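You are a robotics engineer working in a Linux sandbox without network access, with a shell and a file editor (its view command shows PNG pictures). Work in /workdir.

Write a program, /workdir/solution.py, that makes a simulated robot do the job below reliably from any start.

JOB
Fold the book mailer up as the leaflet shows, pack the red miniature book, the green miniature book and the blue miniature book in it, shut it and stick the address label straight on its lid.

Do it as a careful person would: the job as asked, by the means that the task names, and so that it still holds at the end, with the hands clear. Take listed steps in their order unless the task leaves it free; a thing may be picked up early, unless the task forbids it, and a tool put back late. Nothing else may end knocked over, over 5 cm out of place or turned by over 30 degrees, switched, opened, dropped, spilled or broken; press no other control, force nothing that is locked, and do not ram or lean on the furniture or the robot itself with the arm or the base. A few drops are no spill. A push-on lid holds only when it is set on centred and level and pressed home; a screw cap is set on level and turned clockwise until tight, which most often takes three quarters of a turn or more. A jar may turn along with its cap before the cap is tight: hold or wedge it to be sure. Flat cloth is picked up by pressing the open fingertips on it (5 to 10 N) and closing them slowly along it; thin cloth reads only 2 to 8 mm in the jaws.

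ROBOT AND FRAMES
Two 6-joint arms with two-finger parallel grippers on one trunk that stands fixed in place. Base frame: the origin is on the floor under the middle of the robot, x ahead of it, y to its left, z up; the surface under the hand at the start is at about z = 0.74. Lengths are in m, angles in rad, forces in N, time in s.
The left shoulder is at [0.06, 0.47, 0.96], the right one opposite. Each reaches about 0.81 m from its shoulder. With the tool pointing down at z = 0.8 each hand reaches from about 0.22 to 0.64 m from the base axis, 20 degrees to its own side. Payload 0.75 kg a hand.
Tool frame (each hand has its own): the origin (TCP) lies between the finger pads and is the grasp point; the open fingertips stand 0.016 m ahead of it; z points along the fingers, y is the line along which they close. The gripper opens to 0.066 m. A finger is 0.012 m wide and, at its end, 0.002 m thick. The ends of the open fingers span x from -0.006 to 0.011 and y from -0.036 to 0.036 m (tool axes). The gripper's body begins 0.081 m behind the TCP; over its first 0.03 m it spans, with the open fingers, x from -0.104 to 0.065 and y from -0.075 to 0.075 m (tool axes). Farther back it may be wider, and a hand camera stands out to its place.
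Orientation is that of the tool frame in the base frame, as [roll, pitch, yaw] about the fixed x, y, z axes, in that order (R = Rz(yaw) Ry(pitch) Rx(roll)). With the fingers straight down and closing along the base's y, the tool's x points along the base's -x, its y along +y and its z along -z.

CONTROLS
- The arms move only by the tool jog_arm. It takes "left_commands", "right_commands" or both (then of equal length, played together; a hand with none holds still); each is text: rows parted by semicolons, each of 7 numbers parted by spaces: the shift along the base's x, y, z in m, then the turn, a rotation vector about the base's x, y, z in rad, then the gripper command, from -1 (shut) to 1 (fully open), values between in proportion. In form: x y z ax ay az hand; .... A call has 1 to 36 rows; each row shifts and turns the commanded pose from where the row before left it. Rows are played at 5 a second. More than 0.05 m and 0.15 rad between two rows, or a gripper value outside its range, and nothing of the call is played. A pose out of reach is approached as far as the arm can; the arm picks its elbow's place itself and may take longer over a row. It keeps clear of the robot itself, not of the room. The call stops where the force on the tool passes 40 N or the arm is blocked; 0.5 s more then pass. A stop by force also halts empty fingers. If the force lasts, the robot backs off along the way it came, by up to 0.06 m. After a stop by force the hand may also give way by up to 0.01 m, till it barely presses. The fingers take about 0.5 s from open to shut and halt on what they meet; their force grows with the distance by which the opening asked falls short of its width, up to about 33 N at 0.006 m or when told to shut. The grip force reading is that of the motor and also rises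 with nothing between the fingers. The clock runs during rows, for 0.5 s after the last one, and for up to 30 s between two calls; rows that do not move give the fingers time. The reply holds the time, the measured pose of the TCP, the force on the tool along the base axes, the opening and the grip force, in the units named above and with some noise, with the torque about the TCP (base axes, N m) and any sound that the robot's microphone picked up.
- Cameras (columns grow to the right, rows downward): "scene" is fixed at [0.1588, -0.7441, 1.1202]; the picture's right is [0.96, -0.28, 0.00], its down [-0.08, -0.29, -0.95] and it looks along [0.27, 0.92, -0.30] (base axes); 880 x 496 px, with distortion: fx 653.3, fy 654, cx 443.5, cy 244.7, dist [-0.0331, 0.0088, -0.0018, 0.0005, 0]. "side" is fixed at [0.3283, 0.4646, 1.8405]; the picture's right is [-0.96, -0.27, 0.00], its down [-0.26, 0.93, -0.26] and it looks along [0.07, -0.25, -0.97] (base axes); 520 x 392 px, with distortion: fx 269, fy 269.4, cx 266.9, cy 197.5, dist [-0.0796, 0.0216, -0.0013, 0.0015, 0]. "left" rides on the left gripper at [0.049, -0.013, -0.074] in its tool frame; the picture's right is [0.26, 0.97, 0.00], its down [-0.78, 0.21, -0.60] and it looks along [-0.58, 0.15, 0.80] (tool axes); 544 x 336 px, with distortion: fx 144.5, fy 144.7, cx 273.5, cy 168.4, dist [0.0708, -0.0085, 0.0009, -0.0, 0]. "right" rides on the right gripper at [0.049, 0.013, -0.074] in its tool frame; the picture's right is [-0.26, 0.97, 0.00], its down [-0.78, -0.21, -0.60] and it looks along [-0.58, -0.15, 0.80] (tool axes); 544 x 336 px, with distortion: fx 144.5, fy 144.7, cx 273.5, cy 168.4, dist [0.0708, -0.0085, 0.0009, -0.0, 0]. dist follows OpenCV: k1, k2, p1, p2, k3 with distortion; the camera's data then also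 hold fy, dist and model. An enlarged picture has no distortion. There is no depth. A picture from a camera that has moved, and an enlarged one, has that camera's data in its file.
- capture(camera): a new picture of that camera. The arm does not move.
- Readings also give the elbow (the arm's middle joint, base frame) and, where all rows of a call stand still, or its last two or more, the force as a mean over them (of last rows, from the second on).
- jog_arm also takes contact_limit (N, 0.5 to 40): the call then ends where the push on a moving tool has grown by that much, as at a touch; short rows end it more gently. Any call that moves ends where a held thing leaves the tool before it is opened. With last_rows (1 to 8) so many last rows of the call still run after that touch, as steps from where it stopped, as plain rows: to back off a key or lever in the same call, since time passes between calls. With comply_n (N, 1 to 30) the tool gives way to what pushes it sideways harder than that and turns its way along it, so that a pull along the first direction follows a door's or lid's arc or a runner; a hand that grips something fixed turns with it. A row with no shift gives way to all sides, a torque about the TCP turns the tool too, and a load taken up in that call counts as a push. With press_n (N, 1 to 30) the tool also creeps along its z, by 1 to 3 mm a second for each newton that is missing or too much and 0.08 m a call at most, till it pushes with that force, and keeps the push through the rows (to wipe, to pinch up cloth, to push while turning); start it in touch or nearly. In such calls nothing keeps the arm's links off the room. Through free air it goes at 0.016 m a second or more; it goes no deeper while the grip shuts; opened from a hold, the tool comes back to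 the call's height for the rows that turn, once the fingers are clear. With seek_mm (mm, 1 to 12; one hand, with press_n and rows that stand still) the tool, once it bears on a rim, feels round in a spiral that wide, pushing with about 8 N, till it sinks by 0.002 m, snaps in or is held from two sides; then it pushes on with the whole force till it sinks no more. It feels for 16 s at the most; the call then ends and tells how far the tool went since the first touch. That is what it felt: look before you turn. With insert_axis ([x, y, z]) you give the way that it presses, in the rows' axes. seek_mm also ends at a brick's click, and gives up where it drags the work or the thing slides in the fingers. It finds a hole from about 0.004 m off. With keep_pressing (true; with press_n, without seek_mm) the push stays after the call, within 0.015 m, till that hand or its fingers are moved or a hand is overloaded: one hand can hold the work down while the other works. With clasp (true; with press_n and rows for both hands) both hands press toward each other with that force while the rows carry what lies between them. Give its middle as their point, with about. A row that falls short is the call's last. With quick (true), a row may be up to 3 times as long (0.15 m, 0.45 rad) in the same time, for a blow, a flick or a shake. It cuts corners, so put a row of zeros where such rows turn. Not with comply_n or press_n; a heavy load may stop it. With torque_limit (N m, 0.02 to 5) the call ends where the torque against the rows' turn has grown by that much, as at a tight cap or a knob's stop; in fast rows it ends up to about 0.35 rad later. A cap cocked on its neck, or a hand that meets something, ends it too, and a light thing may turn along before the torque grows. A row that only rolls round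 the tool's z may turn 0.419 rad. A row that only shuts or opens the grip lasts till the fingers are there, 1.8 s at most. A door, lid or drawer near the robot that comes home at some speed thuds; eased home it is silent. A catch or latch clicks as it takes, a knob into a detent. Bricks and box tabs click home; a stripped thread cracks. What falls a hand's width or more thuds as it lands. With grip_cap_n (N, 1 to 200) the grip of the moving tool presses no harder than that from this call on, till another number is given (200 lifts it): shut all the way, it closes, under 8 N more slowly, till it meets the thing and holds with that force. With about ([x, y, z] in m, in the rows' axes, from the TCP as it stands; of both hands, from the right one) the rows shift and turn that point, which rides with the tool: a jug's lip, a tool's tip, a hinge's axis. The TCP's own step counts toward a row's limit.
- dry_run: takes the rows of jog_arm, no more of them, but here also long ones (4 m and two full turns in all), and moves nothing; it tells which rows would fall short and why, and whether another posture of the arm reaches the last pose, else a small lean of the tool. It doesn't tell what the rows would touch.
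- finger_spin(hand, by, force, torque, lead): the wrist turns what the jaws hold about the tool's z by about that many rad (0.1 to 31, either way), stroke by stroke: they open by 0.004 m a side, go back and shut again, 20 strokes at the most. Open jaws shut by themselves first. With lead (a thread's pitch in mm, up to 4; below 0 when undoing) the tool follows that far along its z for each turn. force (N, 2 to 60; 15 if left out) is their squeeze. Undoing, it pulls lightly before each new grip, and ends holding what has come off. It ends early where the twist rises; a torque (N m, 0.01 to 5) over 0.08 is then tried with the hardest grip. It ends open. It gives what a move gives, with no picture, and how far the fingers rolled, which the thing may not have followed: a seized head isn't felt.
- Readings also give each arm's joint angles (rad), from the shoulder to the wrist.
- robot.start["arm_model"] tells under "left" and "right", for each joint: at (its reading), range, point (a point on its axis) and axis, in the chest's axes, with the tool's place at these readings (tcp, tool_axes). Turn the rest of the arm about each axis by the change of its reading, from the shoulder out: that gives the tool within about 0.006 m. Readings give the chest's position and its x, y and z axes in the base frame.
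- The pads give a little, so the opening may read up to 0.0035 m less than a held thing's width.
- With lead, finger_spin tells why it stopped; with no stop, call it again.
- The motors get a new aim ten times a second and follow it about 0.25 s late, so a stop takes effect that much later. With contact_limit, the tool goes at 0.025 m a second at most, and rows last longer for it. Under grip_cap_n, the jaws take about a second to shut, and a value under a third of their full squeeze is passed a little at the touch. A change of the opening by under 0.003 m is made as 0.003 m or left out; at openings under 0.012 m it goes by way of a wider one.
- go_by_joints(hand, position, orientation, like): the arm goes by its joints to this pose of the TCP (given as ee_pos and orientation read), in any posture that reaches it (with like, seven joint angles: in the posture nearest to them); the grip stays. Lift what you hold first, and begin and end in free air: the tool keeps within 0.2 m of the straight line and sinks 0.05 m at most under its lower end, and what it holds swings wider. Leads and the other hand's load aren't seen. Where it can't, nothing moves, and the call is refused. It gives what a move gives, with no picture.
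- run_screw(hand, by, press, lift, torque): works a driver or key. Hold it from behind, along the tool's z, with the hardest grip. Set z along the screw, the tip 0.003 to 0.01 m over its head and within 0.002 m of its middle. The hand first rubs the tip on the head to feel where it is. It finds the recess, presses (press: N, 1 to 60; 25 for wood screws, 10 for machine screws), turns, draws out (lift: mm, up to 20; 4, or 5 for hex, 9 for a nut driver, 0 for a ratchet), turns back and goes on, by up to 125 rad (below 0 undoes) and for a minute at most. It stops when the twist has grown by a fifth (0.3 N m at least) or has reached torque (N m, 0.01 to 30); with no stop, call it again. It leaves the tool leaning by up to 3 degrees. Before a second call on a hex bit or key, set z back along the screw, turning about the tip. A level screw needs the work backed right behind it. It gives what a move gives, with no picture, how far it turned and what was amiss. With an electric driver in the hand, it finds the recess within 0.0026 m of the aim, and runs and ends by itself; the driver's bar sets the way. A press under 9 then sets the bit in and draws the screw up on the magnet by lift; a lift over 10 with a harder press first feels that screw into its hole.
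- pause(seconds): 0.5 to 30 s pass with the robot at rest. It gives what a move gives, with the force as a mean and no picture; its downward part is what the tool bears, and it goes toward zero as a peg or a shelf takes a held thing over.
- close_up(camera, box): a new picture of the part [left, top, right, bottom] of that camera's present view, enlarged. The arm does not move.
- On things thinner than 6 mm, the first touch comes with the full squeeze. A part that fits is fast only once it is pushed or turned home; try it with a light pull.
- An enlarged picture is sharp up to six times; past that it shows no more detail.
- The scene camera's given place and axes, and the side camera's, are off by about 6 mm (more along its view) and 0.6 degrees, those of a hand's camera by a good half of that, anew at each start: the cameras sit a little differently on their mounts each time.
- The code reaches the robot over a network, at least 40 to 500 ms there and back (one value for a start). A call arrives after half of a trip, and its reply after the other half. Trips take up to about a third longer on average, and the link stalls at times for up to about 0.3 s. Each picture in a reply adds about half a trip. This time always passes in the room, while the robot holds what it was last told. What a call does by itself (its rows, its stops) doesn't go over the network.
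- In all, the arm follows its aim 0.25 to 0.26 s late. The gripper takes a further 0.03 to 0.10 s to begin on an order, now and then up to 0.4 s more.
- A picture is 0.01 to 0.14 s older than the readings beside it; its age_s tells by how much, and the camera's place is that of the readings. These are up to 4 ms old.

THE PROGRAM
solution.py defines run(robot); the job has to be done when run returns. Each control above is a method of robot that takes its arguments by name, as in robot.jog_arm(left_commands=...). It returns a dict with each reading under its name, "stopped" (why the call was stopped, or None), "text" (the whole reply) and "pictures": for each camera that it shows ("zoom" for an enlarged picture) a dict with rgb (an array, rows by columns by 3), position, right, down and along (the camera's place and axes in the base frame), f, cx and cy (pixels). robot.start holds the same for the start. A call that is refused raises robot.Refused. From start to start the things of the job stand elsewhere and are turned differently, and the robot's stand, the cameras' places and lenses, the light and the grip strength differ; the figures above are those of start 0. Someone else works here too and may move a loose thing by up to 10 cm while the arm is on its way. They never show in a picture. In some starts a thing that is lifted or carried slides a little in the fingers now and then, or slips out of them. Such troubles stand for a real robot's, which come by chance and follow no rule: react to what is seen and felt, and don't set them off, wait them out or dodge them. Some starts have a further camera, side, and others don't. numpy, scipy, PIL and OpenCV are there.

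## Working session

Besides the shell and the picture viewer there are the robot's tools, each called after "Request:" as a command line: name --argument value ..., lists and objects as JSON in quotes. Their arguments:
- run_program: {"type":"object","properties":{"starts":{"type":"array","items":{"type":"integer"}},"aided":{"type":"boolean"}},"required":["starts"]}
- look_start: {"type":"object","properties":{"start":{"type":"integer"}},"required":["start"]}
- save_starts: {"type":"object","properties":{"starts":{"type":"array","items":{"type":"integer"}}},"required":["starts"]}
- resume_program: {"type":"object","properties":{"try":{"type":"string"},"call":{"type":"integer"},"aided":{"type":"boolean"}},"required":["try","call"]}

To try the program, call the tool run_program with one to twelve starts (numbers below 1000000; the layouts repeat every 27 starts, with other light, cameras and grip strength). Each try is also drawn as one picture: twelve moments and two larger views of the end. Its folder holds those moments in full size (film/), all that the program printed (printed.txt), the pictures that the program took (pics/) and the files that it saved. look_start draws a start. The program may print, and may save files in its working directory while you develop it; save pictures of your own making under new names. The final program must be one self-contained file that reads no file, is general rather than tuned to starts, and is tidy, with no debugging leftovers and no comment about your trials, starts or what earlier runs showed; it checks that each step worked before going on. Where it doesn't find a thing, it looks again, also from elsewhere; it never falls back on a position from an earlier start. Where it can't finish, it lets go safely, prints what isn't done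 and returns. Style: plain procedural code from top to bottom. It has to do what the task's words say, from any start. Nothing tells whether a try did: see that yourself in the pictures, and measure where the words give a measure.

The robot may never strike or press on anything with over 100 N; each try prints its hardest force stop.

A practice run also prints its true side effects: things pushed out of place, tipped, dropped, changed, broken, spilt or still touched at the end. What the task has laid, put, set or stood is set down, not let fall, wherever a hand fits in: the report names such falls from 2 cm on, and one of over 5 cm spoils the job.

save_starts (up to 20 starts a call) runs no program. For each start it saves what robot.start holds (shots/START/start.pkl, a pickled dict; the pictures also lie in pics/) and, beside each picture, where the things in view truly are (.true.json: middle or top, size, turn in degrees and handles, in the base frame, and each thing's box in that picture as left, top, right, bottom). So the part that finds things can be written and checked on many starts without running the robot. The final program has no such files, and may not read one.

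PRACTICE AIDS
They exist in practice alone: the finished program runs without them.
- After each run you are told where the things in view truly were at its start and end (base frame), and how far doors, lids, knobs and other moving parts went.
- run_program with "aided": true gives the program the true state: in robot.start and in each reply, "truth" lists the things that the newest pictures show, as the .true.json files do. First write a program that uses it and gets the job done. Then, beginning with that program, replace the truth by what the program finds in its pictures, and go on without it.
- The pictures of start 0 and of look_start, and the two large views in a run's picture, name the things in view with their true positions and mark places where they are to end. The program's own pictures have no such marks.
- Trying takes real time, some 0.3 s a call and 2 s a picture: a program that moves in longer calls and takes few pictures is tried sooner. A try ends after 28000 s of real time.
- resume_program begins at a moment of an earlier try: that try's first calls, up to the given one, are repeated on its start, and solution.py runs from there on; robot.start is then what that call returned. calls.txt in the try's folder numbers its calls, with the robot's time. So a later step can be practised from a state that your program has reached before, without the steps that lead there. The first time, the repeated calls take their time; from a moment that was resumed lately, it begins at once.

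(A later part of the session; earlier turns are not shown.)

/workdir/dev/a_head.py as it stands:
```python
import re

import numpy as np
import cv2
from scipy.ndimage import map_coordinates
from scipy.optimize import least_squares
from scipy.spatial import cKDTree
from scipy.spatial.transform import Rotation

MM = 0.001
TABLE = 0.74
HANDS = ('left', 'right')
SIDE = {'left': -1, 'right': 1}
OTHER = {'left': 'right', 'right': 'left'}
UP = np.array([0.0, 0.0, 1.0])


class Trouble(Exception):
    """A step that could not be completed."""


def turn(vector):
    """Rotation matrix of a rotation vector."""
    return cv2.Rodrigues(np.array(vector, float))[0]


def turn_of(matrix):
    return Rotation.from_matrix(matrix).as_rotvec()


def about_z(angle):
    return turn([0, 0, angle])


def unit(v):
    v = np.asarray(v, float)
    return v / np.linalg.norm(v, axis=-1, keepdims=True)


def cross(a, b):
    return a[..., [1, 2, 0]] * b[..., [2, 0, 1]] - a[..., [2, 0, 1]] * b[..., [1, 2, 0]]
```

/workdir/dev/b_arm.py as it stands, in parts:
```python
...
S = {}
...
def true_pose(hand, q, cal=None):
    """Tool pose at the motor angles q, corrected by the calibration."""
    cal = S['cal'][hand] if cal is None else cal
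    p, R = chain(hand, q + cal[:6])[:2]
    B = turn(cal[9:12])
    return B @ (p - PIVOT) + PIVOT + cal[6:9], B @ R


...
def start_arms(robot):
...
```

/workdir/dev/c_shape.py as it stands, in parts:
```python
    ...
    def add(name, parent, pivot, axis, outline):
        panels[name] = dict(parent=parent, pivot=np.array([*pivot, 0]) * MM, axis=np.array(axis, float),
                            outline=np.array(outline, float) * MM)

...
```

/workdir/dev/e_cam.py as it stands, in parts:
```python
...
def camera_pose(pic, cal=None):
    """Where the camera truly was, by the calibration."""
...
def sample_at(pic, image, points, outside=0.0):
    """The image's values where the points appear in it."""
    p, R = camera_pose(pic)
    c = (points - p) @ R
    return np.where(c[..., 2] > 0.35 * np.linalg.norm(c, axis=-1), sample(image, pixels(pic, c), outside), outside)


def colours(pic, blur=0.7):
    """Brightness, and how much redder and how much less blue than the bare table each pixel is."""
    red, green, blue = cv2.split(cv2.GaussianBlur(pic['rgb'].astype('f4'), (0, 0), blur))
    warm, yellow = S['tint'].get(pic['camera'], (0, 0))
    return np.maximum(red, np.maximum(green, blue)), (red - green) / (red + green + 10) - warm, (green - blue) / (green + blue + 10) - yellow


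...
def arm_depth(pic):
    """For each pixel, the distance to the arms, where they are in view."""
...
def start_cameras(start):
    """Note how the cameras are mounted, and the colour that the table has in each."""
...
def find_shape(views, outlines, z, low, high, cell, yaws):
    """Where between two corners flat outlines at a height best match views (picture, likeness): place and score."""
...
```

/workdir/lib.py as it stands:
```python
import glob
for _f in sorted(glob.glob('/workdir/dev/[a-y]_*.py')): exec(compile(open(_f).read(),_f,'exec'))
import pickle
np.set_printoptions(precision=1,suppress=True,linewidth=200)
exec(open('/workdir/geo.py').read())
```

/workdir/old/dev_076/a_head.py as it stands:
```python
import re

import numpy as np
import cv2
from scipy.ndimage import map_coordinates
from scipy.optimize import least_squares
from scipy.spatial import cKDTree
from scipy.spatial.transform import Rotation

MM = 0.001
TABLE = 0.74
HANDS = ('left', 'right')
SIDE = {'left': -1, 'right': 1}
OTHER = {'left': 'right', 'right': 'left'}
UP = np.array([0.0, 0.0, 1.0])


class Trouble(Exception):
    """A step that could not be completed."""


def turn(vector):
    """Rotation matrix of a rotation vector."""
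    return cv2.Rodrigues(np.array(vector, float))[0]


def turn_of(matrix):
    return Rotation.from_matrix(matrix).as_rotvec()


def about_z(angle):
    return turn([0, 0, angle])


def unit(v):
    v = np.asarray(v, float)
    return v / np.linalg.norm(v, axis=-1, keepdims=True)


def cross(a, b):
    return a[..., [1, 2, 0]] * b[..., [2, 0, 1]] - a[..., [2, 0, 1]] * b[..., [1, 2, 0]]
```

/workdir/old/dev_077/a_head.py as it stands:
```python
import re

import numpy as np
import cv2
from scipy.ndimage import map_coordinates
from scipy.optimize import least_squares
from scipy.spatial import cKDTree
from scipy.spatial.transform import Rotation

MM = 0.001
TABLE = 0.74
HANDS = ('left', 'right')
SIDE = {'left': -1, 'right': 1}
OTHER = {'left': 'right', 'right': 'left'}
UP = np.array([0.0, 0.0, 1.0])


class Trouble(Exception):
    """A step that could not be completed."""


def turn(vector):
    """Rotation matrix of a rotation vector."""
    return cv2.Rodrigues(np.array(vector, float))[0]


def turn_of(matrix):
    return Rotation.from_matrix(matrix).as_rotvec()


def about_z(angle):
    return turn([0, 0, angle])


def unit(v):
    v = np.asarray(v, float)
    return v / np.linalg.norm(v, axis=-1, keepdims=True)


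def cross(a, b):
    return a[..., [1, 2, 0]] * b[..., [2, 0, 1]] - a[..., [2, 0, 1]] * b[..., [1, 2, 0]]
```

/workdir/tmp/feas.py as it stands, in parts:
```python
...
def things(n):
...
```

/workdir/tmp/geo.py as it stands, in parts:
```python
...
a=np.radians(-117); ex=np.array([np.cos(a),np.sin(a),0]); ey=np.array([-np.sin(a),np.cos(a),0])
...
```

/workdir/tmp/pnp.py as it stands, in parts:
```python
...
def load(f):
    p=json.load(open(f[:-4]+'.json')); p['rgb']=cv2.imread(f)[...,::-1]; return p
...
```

```bash
cd /workdir && df -h . | tail -1 && du -sh runs && sed -i 's/from scipy.optimize import least_squares/from scipy.optimize import least_squares, minimize/' dev/a_head.py && cat > dev/h_things.py <<'E'


# ---------------------------------------------------------------- finding the books and the label

BOOK = np.array([54.0, 78.0, 16.0])
LABEL = np.array([60.0, 80.0])
BOARD_HEIGHT, FEEDER_HEIGHT = 12 * MM, 75 * MM
COLOURS = ('red', 'green', 'blue')
CORNERS = np.array([(1, 1), (-1, 1), (-1, -1), (1, -1)]) / 2


def of_colour(pic, colour):
    """For each pixel: 1 where it has a book's colour or the label's white, -1 where not, 0 where that cannot be told."""
    bright, warm, yellow = colours(pic)
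    if colour == 'white':
        grey = cv2.GaussianBlur(pic['rgb'].min(2).astype('f4'), (0, 0), 0.7)
        paper = np.percentile(grey[(np.abs(warm - 0.035) < 0.06) & (np.abs(yellow + 0.06) < 0.08)], 85)
        level = np.minimum(grey / paper - 0.62, (0.04 - yellow) * 4) / 0.15
    else:
        level = {'red': warm - 0.33, 'green': np.minimum(-0.17 - warm, yellow + 0.15), 'blue': -0.25 - yellow}[colour] / 0.12
    level = cv2.morphologyEx(np.clip(level, -1, 1).astype('f4'), cv2.MORPH_CLOSE, np.ones((5, 5)))
    return level * (arm_depth(pic) > 1) * (bright > 16)


def refine_rectangle(views, size, place, z, height_known):
    """Fit a level rectangle closely to views (picture, likeness): its place, its height, and the share of its edge seen."""
    corners = CORNERS * size * MM
    edge = np.concatenate([a + np.linspace(0.08, 0.92, 16)[:, None] * (b - a) for a, b in zip(corners, np.roll(corners, -1, 0))])
    out = np.repeat([(0, 1), (-1, 0), (0, -1), (1, 0)], 16, 0)
    ray = np.r_[place[:2], z] - camera_pose(views[0][0])[0]

    def posed(x):
        return np.r_[place[:2], z] + [x[0] * MM, x[1] * MM, 0] + x[3] * MM * ray / ray[2] * (not height_known), place[2] + x[2] / 40

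    def contrast(x, width, blurred):
        middle, yaw = posed(x)
        points = np.stack([edge - width * out, edge + width * out]) @ about_z(yaw)[:, :2].T + middle
        return sum(np.subtract(*sample_at(pic, image, points)) for pic, image in blurred) / 2

    x = np.zeros(4)
    for width in (4 * MM, 1.5 * MM):
        blurred = [(pic, cv2.GaussianBlur(image, (0, 0), width * pic['f'] / np.linalg.norm(ray) * 0.6)) for pic, image in views]
        x = minimize(lambda x: -contrast(x, width, blurred).mean(), x, method='Nelder-Mead',
                     options=dict(initial_simplex=x + np.r_[np.eye(4), np.zeros((1, 4))] * width / MM, xatol=0.05, fatol=1e-4)).x
    middle, yaw = posed(x)
    return np.r_[middle[:2], yaw], middle[2], np.mean(contrast(x, 3 * MM, views) > 0.5)


def find_rectangle(pics, colour, size, z, middle, reach, height_known=True):
    """Place (x, y, turn) and height of a level rectangle of a colour within reach of a point, or None."""
    views = [(pic, of_colour(pic, colour)) for pic in pics]
    place, score = find_shape(views, [CORNERS * size * MM], z, np.subtract(middle, reach), np.add(middle, reach), 3 * MM,
                              np.radians(np.arange(-180, 0, 5)))
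    place, z, share = refine_rectangle(views, size, place, z, height_known)
    print('      find', colour, '%.2f %.2f' % (score, share))  # DEV
    return (place, z) if score > 0.6 and share > 0.4 else None
E
cat > tmp/t3.py <<'E'
exec(open('/workdir/lib.py').read()); import time,sys
ims=[]
for n in (1,4,7,9,12,21):
    d=pickle.load(open('runs/077_start%d/things.pkl'%n,'rb'))
    st=pickle.load(open('shots/%d/start.pkl'%n,'rb'))
    class Rb: start=st
    start_arms(Rb); start_cameras(st); S['cal']=d['cal']; S['box']=d['box']
    if n==4: continue
    T={}
    for p,L in d['D']:
        h=p['camera']; p['q']={h:p['q'],OTHER[h]:np.array([-1.5,0,1.5,0,1,0.])}; p['gap']={'left':.066,'right':.066}
        for t in L:
            if t['name'] in('miniature book','address label'): T[tuple(t['centre'])]=t
    def cmp(r,tag):
        if r is None: print('  ',tag,None); return
        c=min(T,key=lambda c:np.linalg.norm(np.array(c[:2])-r[0][:2])); print('  ',tag,(r[0][:2]-c[:2])*1000,'z %.1f'%(r[1]*1000),'yaw %.1f'%((np.degrees(r[0][2])-T[c]['yaw']+90)%180-90))
    P=[p for p,_ in d['D']]; print(n); t0=time.time()
    cmp(find_rectangle(P[:1],'white',LABEL,.815,(.36,-.3),.18),'label far')
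    cmp(find_rectangle([p for p in P[3:] if p['camera']=='right'],'white',LABEL,.815,(.36,-.3),.18,False),'label near')
    for col in COLOURS:
        r=find_rectangle(P[1:3],col,BOOK[:2],.768,(.48,.42),.3); cmp(r,col)
        if r is None: continue
        near=min([p for p in P[3:] if p['camera']=='left'],key=lambda p:np.linalg.norm(true_pose('left',p['q']['left'])[0][:2]-r[0][:2]))
        cmp(find_rectangle([near],col,BOOK[:2],.768,r[0][:2],.12,False),col+' near')
    print('%.1fs'%(time.time()-t0))
    ims.append(np.hstack([(of_colour(p,c)*127+127).astype('u1') for p,c in ((P[0],'white'),([p for p in P[3:] if p['camera']=='right'][0],'white'),(near,'green'),(near,'blue'))]))
cv2.imwrite('tmp/a.png',cv2.resize(np.vstack(ims),None,fx=.55,fy=.55,interpolation=cv2.INTER_AREA))
E
python3 tmp/t3.py | paste - - | cut -c1-110
```

```text
/dev/vda        252G  2.5G   79G   3% /
804M	runs
1	      find white 2.06 0.92
   label far [-0.3  0.8] z 815.0 yaw 0.3	      find white 1.46 0.77
   label near [-0.8  1.8] z 820.0 yaw 0.2	      find red 2.35 1.00
   red [-4.2 -2. ] z 768.0 yaw 0.3	      find red 1.96 1.00
   red near [-1.3  0.5] z 765.4 yaw -0.4	      find green 1.73 0.42
   green [-0.4 -4.3] z 768.0 yaw -2.3	      find green 1.41 0.66
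   green near [0.3 0.4] z 757.1 yaw 0.6	      find blue 1.93 0.78
   blue [-3.2  1.9] z 768.0 yaw 0.1	      find blue 1.79 0.98
   blue near [-1.   0.4] z 757.7 yaw -0.6	0.7s
7	      find white 1.74 0.83
   label far [-0.1  2.1] z 815.0 yaw -0.6	      find white 1.66 0.92
   label near [-0.1  3.1] z 819.3 yaw 0.1	      find red 1.82 0.67
   red [-2.3  3.2] z 768.0 yaw 0.3	      find red 2.06 1.00
   red near [-1.   1.4] z 766.0 yaw -0.4	      find green 2.67 0.45
   green [-0.5  4.2] z 768.0 yaw -0.1	      find green 1.42 0.97
   green near [-1.8  2.3] z 754.8 yaw 0.2	      find blue 3.92 1.00
   blue [-4.5  0.6] z 768.0 yaw 0.7	      find blue 1.72 1.00
   blue near [-1.3  2.7] z 759.9 yaw 0.2	0.7s
9	      find white 0.92 0.33
   label far None	      find white 1.33 0.64
   label near [-8.9 -1.2] z 820.1 yaw -0.3	      find red 2.14 0.70
   red [-7.9 -1.9] z 768.0 yaw 1.2	      find red 2.04 1.00
   red near [-6.5 -3.2] z 763.7 yaw 0.0	      find green 2.51 0.42
   green [-5.1 -1.1] z 768.0 yaw 0.2	      find green 1.49 0.95
   green near [-7.2 -1.7] z 751.8 yaw 0.6	      find blue 3.75 0.89
   blue [-9.8 -3.5] z 768.0 yaw -0.7	      find blue 1.74 0.97
   blue near [-6.5 -2.4] z 760.0 yaw 0.0	0.6s
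12	      find white 1.68 0.80
   label far [2.4 0.8] z 815.0 yaw 0.1	      find white 1.74 0.81
   label near [1.7 1. ] z 818.1 yaw -0.3	      find red 2.20 1.00
   red [0.6 0.2] z 768.0 yaw 0.7	      find red 2.08 1.00
   red near [ 1.  -0.5] z 765.9 yaw 0.5	      find green 2.23 0.53
   green [-2.3  1.8] z 768.0 yaw -0.3	      find green 1.59 0.94
   green near [1.1 0.4] z 754.9 yaw 0.7	      find blue 4.09 0.97
   blue [-0.8 -0. ] z 768.0 yaw 0.9	      find blue 1.84 1.00
   blue near [2.5 0.2] z 760.5 yaw 0.7	0.6s
21	      find white 0.88 0.23
   label far None	      find white 1.06 0.50
   label near [-42.2 -70.6] z 833.0 yaw -35.3	      find red 4.31 1.00
   red [ 0.2 -0.4] z 768.0 yaw -1.3	      find red 2.07 1.00
   red near [3.8 0.1] z 764.8 yaw -0.6	      find green 2.57 0.47
   green [ 6.5 -0.8] z 768.0 yaw -0.6	      find green 1.56 0.95
   green near [ 3.9 -1.9] z 752.1 yaw 0.4	      find blue 1.57 0.41
   blue [4.2 2.7] z 768.0 yaw -1.7	      find blue 1.55 1.00
   blue near [ 2.3 -1. ] z 757.9 yaw -0.4	0.7s
```

View /workdir/tmp/a.png

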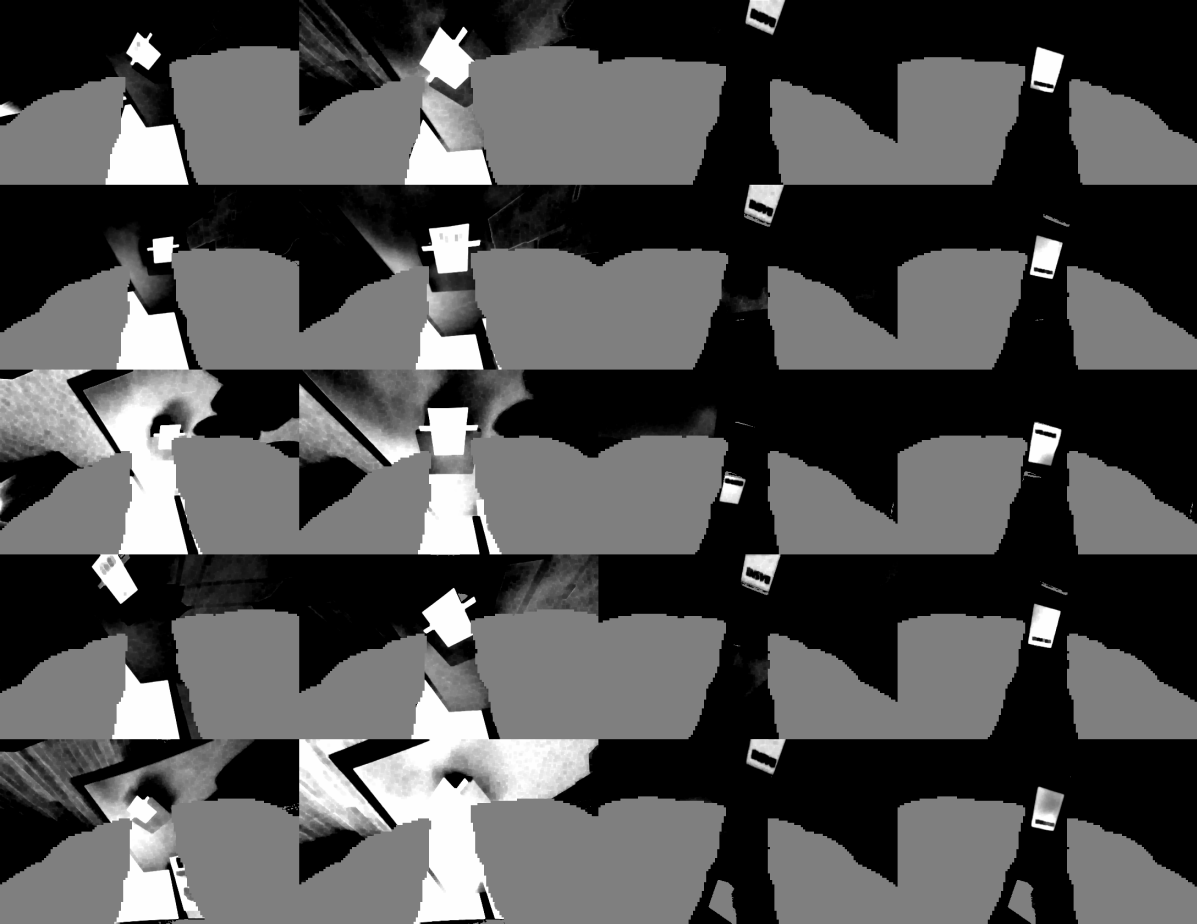

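```bash
cd /workdir && python3 - <<'E'
s=open('/workdir/dev/h_things.py').read()
a=s.index("        grey = cv2"); b=s.index("    else:\n        level")
s=s[:a]+'''        grey = cv2.GaussianBlur(pic['rgb'].min(2).astype('f4'), (0, 0), 0.7)
        table = np.percentile(grey[(np.abs(warm) < 0.025) & (np.abs(yellow) < 0.03) & (bright > 40)], 70)
        level = np.minimum((grey / table - 1.4) / 0.3, (0.03 - yellow) / 0.04)
'''+s[b:]
s=s.replace('def refine_rectangle(views, size, place, z, height_known):','def refine_rectangle(views, size, place, z):')
a=s.index('    """Fit a level rect'); b=s.index('    corners = CORNERS * size')
s=s[:a]+'    """Fit a level rectangle closely to views (picture, likeness): its place, and the share of its edge that was seen."""\n'+s[b:]
a=s.index("    ray = np.r_[place[:2], z]")
s=s[:a]+'''    distance = np.linalg.norm(np.r_[place[:2], z] - camera_pose(views[0][0])[0])
    steps = np.array([MM, MM, 0.025])

    def contrast(x, width, images):
        x, y, yaw = place + x * steps
        points = np.stack([edge - width * out, edge + width * out]) @ about_z(yaw)[:, :2].T + [x, y, z]
        return sum(np.subtract(*sample_at(pic, image, points)) for pic, image in images) / 2

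    x = np.zeros(3)
    for width in (4 * MM, 2 * MM):
        blurred = [(pic, cv2.GaussianBlur(image, (0, 0), 0.7 * width * pic['f'] / distance)) for pic, image in views]
        x = minimize(lambda x: -contrast(x, width, blurred).mean(), x, method='Nelder-Mead',
                     options=dict(initial_simplex=x + np.eye(4, 3) * width / MM, xatol=0.05, fatol=1e-4)).x
    return place + x * steps, np.mean(contrast(x, 5 * MM, views) > 0.4)


def find_rectangle(pics, colour, size, z, middle, reach):
    """Place (x, y, turn) of a level rectangle of a colour within reach of a point, or None."""
    views = [(pic, of_colour(pic, colour)) for pic in pics]
    place, score = find_shape(views, [CORNERS * size * MM], z, np.subtract(middle, reach), np.add(middle, reach), 3 * MM,
                              np.radians(np.arange(-180, 0, 5)))
    place, share = refine_rectangle(views, size, place, z)
    print('      find', colour, '%.2f %.2f' % (score, share))  # DEV
    return place if score > 0.6 and share > 0.4 else None
'''
open('/workdir/dev/h_things.py','w').write(s)
s=open('/workdir/tmp/t3.py').read()
s=s.replace(',False)',')').replace("r[0][:2]","r[:2]").replace("r[0][2]","r[2]").replace(",'z %.1f'%(r[1]*1000)","").replace("for col in COLOURS:","for col in ('green',):")
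open('/workdir/tmp/t3.py','w').write(s)
E
python3 tmp/t3.py | tr '\n' ' ' | sed 's/s \([0-9]\)/s\n\1/g; s/  */ /g'
cat > tmp/t4.py <<'E'
exec(open('/workdir/lib.py').read()); import json
print()
for n in range(27):
    st=pickle.load(open('shots/%d/start.pkl'%n,'rb'))
    class Rb: start=st
    start_arms(Rb); start_cameras(st)
    T=[t for f in glob.glob('shots/%d/pics/*.true.json'%n) for t in json.load(open(f))['things'] if t['name']=='address label'][0]
    pic=st['pictures']['right']; bright,warm,yellow=colours(pic); grey=pic['rgb'].min(2).astype('f4')
    table=np.percentile(grey[(np.abs(warm)<0.025)&(np.abs(yellow)<0.03)&(bright>40)],70)
    g=np.stack(np.meshgrid(np.arange(-.06,.06,.002),np.arange(-.06,.06,.002),0),-1)+T['centre']
    v=sample_at(pic,grey,g); y=sample_at(pic,yellow,g)
    print('%d: %d %.1f %.2f'%(n,table,np.percentile(v,90)/table,np.median(y[v>=np.percentile(v,90)])),end=' | ')
E
python3 tmp/t4.py
```

```text
1 find white 2.06 0.92 label far [-0.3 0.9] yaw -0.0 find white 1.84 0.86 label near [0.1 1.2] yaw 0.5 find green 1.73 0.70 green [-0.1 -4.3] yaw -1.8 find green 1.41 0.77 green near [ 1.4 -0.1] yaw 1.3 0.2s
7 find white 1.74 0.92 label far [0.1 2.2] yaw -0.7 find white 1.76 0.94 label near [1.1 2.9] yaw 0.2 find green 2.67 0.67 green [-1.4 4.8] yaw -1.6 find green 1.43 0.69 green near [-3.1 3.7] yaw 0.4 0.2s
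9 find white 1.66 0.78 label far [-7.9 -2.2] yaw -0.9 find white 1.92 0.94 label near [-7.7 -1.6] yaw -0.1 find green 2.51 0.42 green [-5. -0.9] yaw 0.6 find green 1.49 0.45 green near [-7.4 1.1] yaw 0.3 0.2s
12 find white 1.71 0.89 label far [2.6 0.8] yaw 0.4 find white 1.32 0.92 label near [2.2 0.1] yaw -0.7 find green 2.23 0.97 green [-1.3 0.1] yaw 2.0 find green 1.59 0.73 green near [0.9 2.4] yaw 1.1 0.2s
21 find white 2.03 0.89 label far [ 1.3 -0.3] yaw -0.6 find white 1.84 0.89 label near [ 2.2 -0.7] yaw -0.9 find green 2.57 0.47 green [ 6.4 -0.8] yaw -1.5 find green 1.56 0.45 green near [ 3.2 -4.8] yaw 0.4 0.2s 
0: 80 1.4 -0.09 | 1: 98 2.5 -0.07 | 2: 77 2.5 -0.08 | 3: 81 2.9 -0.08 | 4: 97 2.5 -0.10 | 5: 80 3.0 -0.11 | 6: 106 2.3 -0.07 | 7: 80 2.7 -0.08 | 8: 84 2.8 -0.08 | 9: 93 2.2 -0.05 | 10: 85 2.4 -0.06 | 11: 92 2.6 -0.10 | 12: 69 2.9 -0.09 | 13: 90 2.5 -0.06 | 14: 95 2.2 -0.08 | 15: 113 2.1 -0.08 | 16: 79 2.4 -0.08 | 17: 112 2.2 -0.09 | 18: 78 1.3 -0.10 | 19: 65 3.0 -0.08 | 20: 84 2.6 -0.07 | 21: 118 2.1 -0.07 | 22: 113 2.2 -0.07 | 23: 102 2.5 -0.10 | 24: 104 2.4 -0.07 | 25: 83 2.8 -0.09 | 26: 86 2.7 -0.11 | 
```

```bash
cd /workdir && python3 - <<'E'
s=open('/workdir/dev/h_things.py').read()
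s=s.replace("x, y, yaw = place + x * steps\n        points = np.stack([edge - width * out, edge + width * out])","halo, (x, y, yaw) = 4 * MM * np.tanh(x[3] / 4), place + x[:3] * steps\n        points = np.stack([edge + (halo - width) * out, edge + (halo + width) * out])")
s=s.replace("x = np.zeros(3)","x = np.zeros(4)").replace("np.eye(4, 3)","np.eye(5, 4)").replace("return place + x * steps,","return place + x[:3] * steps,")
open('/workdir/dev/h_things.py','w').write(s)
E
python3 tmp/t3.py | tr '\n' ' ' | sed 's/s \([0-9]\)/s\n\1/g; s/  */ /g'; echo; python3 - <<'E'
import json,glob
for n in range(27):
    T={t['name']:t for f in glob.glob('/workdir/shots/%d/pics/*.true.json'%n) for t in json.load(open(f))['things']}
    if n==0: print([k for k in T if 'mailer' not in k]); print([t for k,t in T.items() if 'leaf' in k or 'sheet' in k or 'instr' in k])
    print(n,[(t.get('centre'),t.get('yaw')) for k,t in T.items() if 'leaf' in k or 'instr' in k],T['book mailer']['centre'][:2],end=' | ')
E
```

```text
1 find white 2.06 0.94 label far [0.1 0.6] yaw 0.5 find white 1.84 0.83 label near [0.7 1.2] yaw 0.2 find green 1.73 0.78 green [-0.9 -0.6] yaw -3.8 find green 1.40 0.89 green near [-1.6 0.6] yaw -0.4 0.3s
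7 find white 1.74 0.94 label far [0.8 2.2] yaw -0.2 find white 1.76 0.94 label near [1.4 2.8] yaw 0.0 find green 2.67 0.94 green [-3.9 2.1] yaw -0.2 find green 1.43 0.94 green near [-1.2 0.8] yaw 0.3 0.2s
9 find white 1.66 0.77 label far [-7.4 -1.9] yaw -0.4 find white 1.92 0.94 label near [-7.4 -1.7] yaw -0.2 find green 2.51 0.62 green [-9.8 -1.8] yaw 0.7 find green 1.49 0.86 green near [-6.2 -3.4] yaw 0.2 0.3s
12 find white 1.71 0.88 label far [2.3 0.6] yaw 0.3 find white 1.32 0.91 label near [2.9 0.6] yaw -0.3 find green 2.23 0.97 green [0. 0.3] yaw 0.2 find green 1.59 0.95 green near [ 1. -0.7] yaw 0.9 0.3s
21 find white 2.03 0.94 label far [ 2.3 -0.9] yaw -0.3 find white 1.84 0.88 label near [ 2.5 -0.6] yaw -0.6 find green 2.57 0.95 green [ 1.8 -0.2] yaw -0.2 find green 1.57 0.92 green near [ 3.6 -0.2] yaw -0.1 0.3s 
['miniature book', 'address label', 'book board']
[]
0 [] [0.327, 0.038] | 1 [] [0.299, 0.062] | 2 [] [0.378, 0.107] | 3 [] [0.316, 0.017] | 4 [] [0.381, -0.025] | 5 [] [0.307, 0.048] | 6 [] [0.322, 0.104] | 7 [] [0.335, 0.048] | 8 [] [0.326, 0.057] | 9 [] [0.35, 0.075] | 10 [] [0.326, 0.066] | 11 [] [0.377, 0.075] | 12 [] [0.306, -0.029] | 13 [] [0.323, 0.078] | 14 [] [0.326, 0.143] | 15 [] [0.338, 0.037] | 16 [] [0.322, -0.029] | 17 [] [0.374, 0.081] | 18 [] [0.32, 0.06] | 19 [] [0.349, 0.08] | 20 [] [0.332, 0.13] | 21 [] [0.383, 0.097] | 22 [] [0.347, 0.042] | 23 [] [0.298, 0.06] | 24 [] [0.313, 0.04] | 25 [] [0.283, 0.057] | 26 [] [0.292, 0.034] | 
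```

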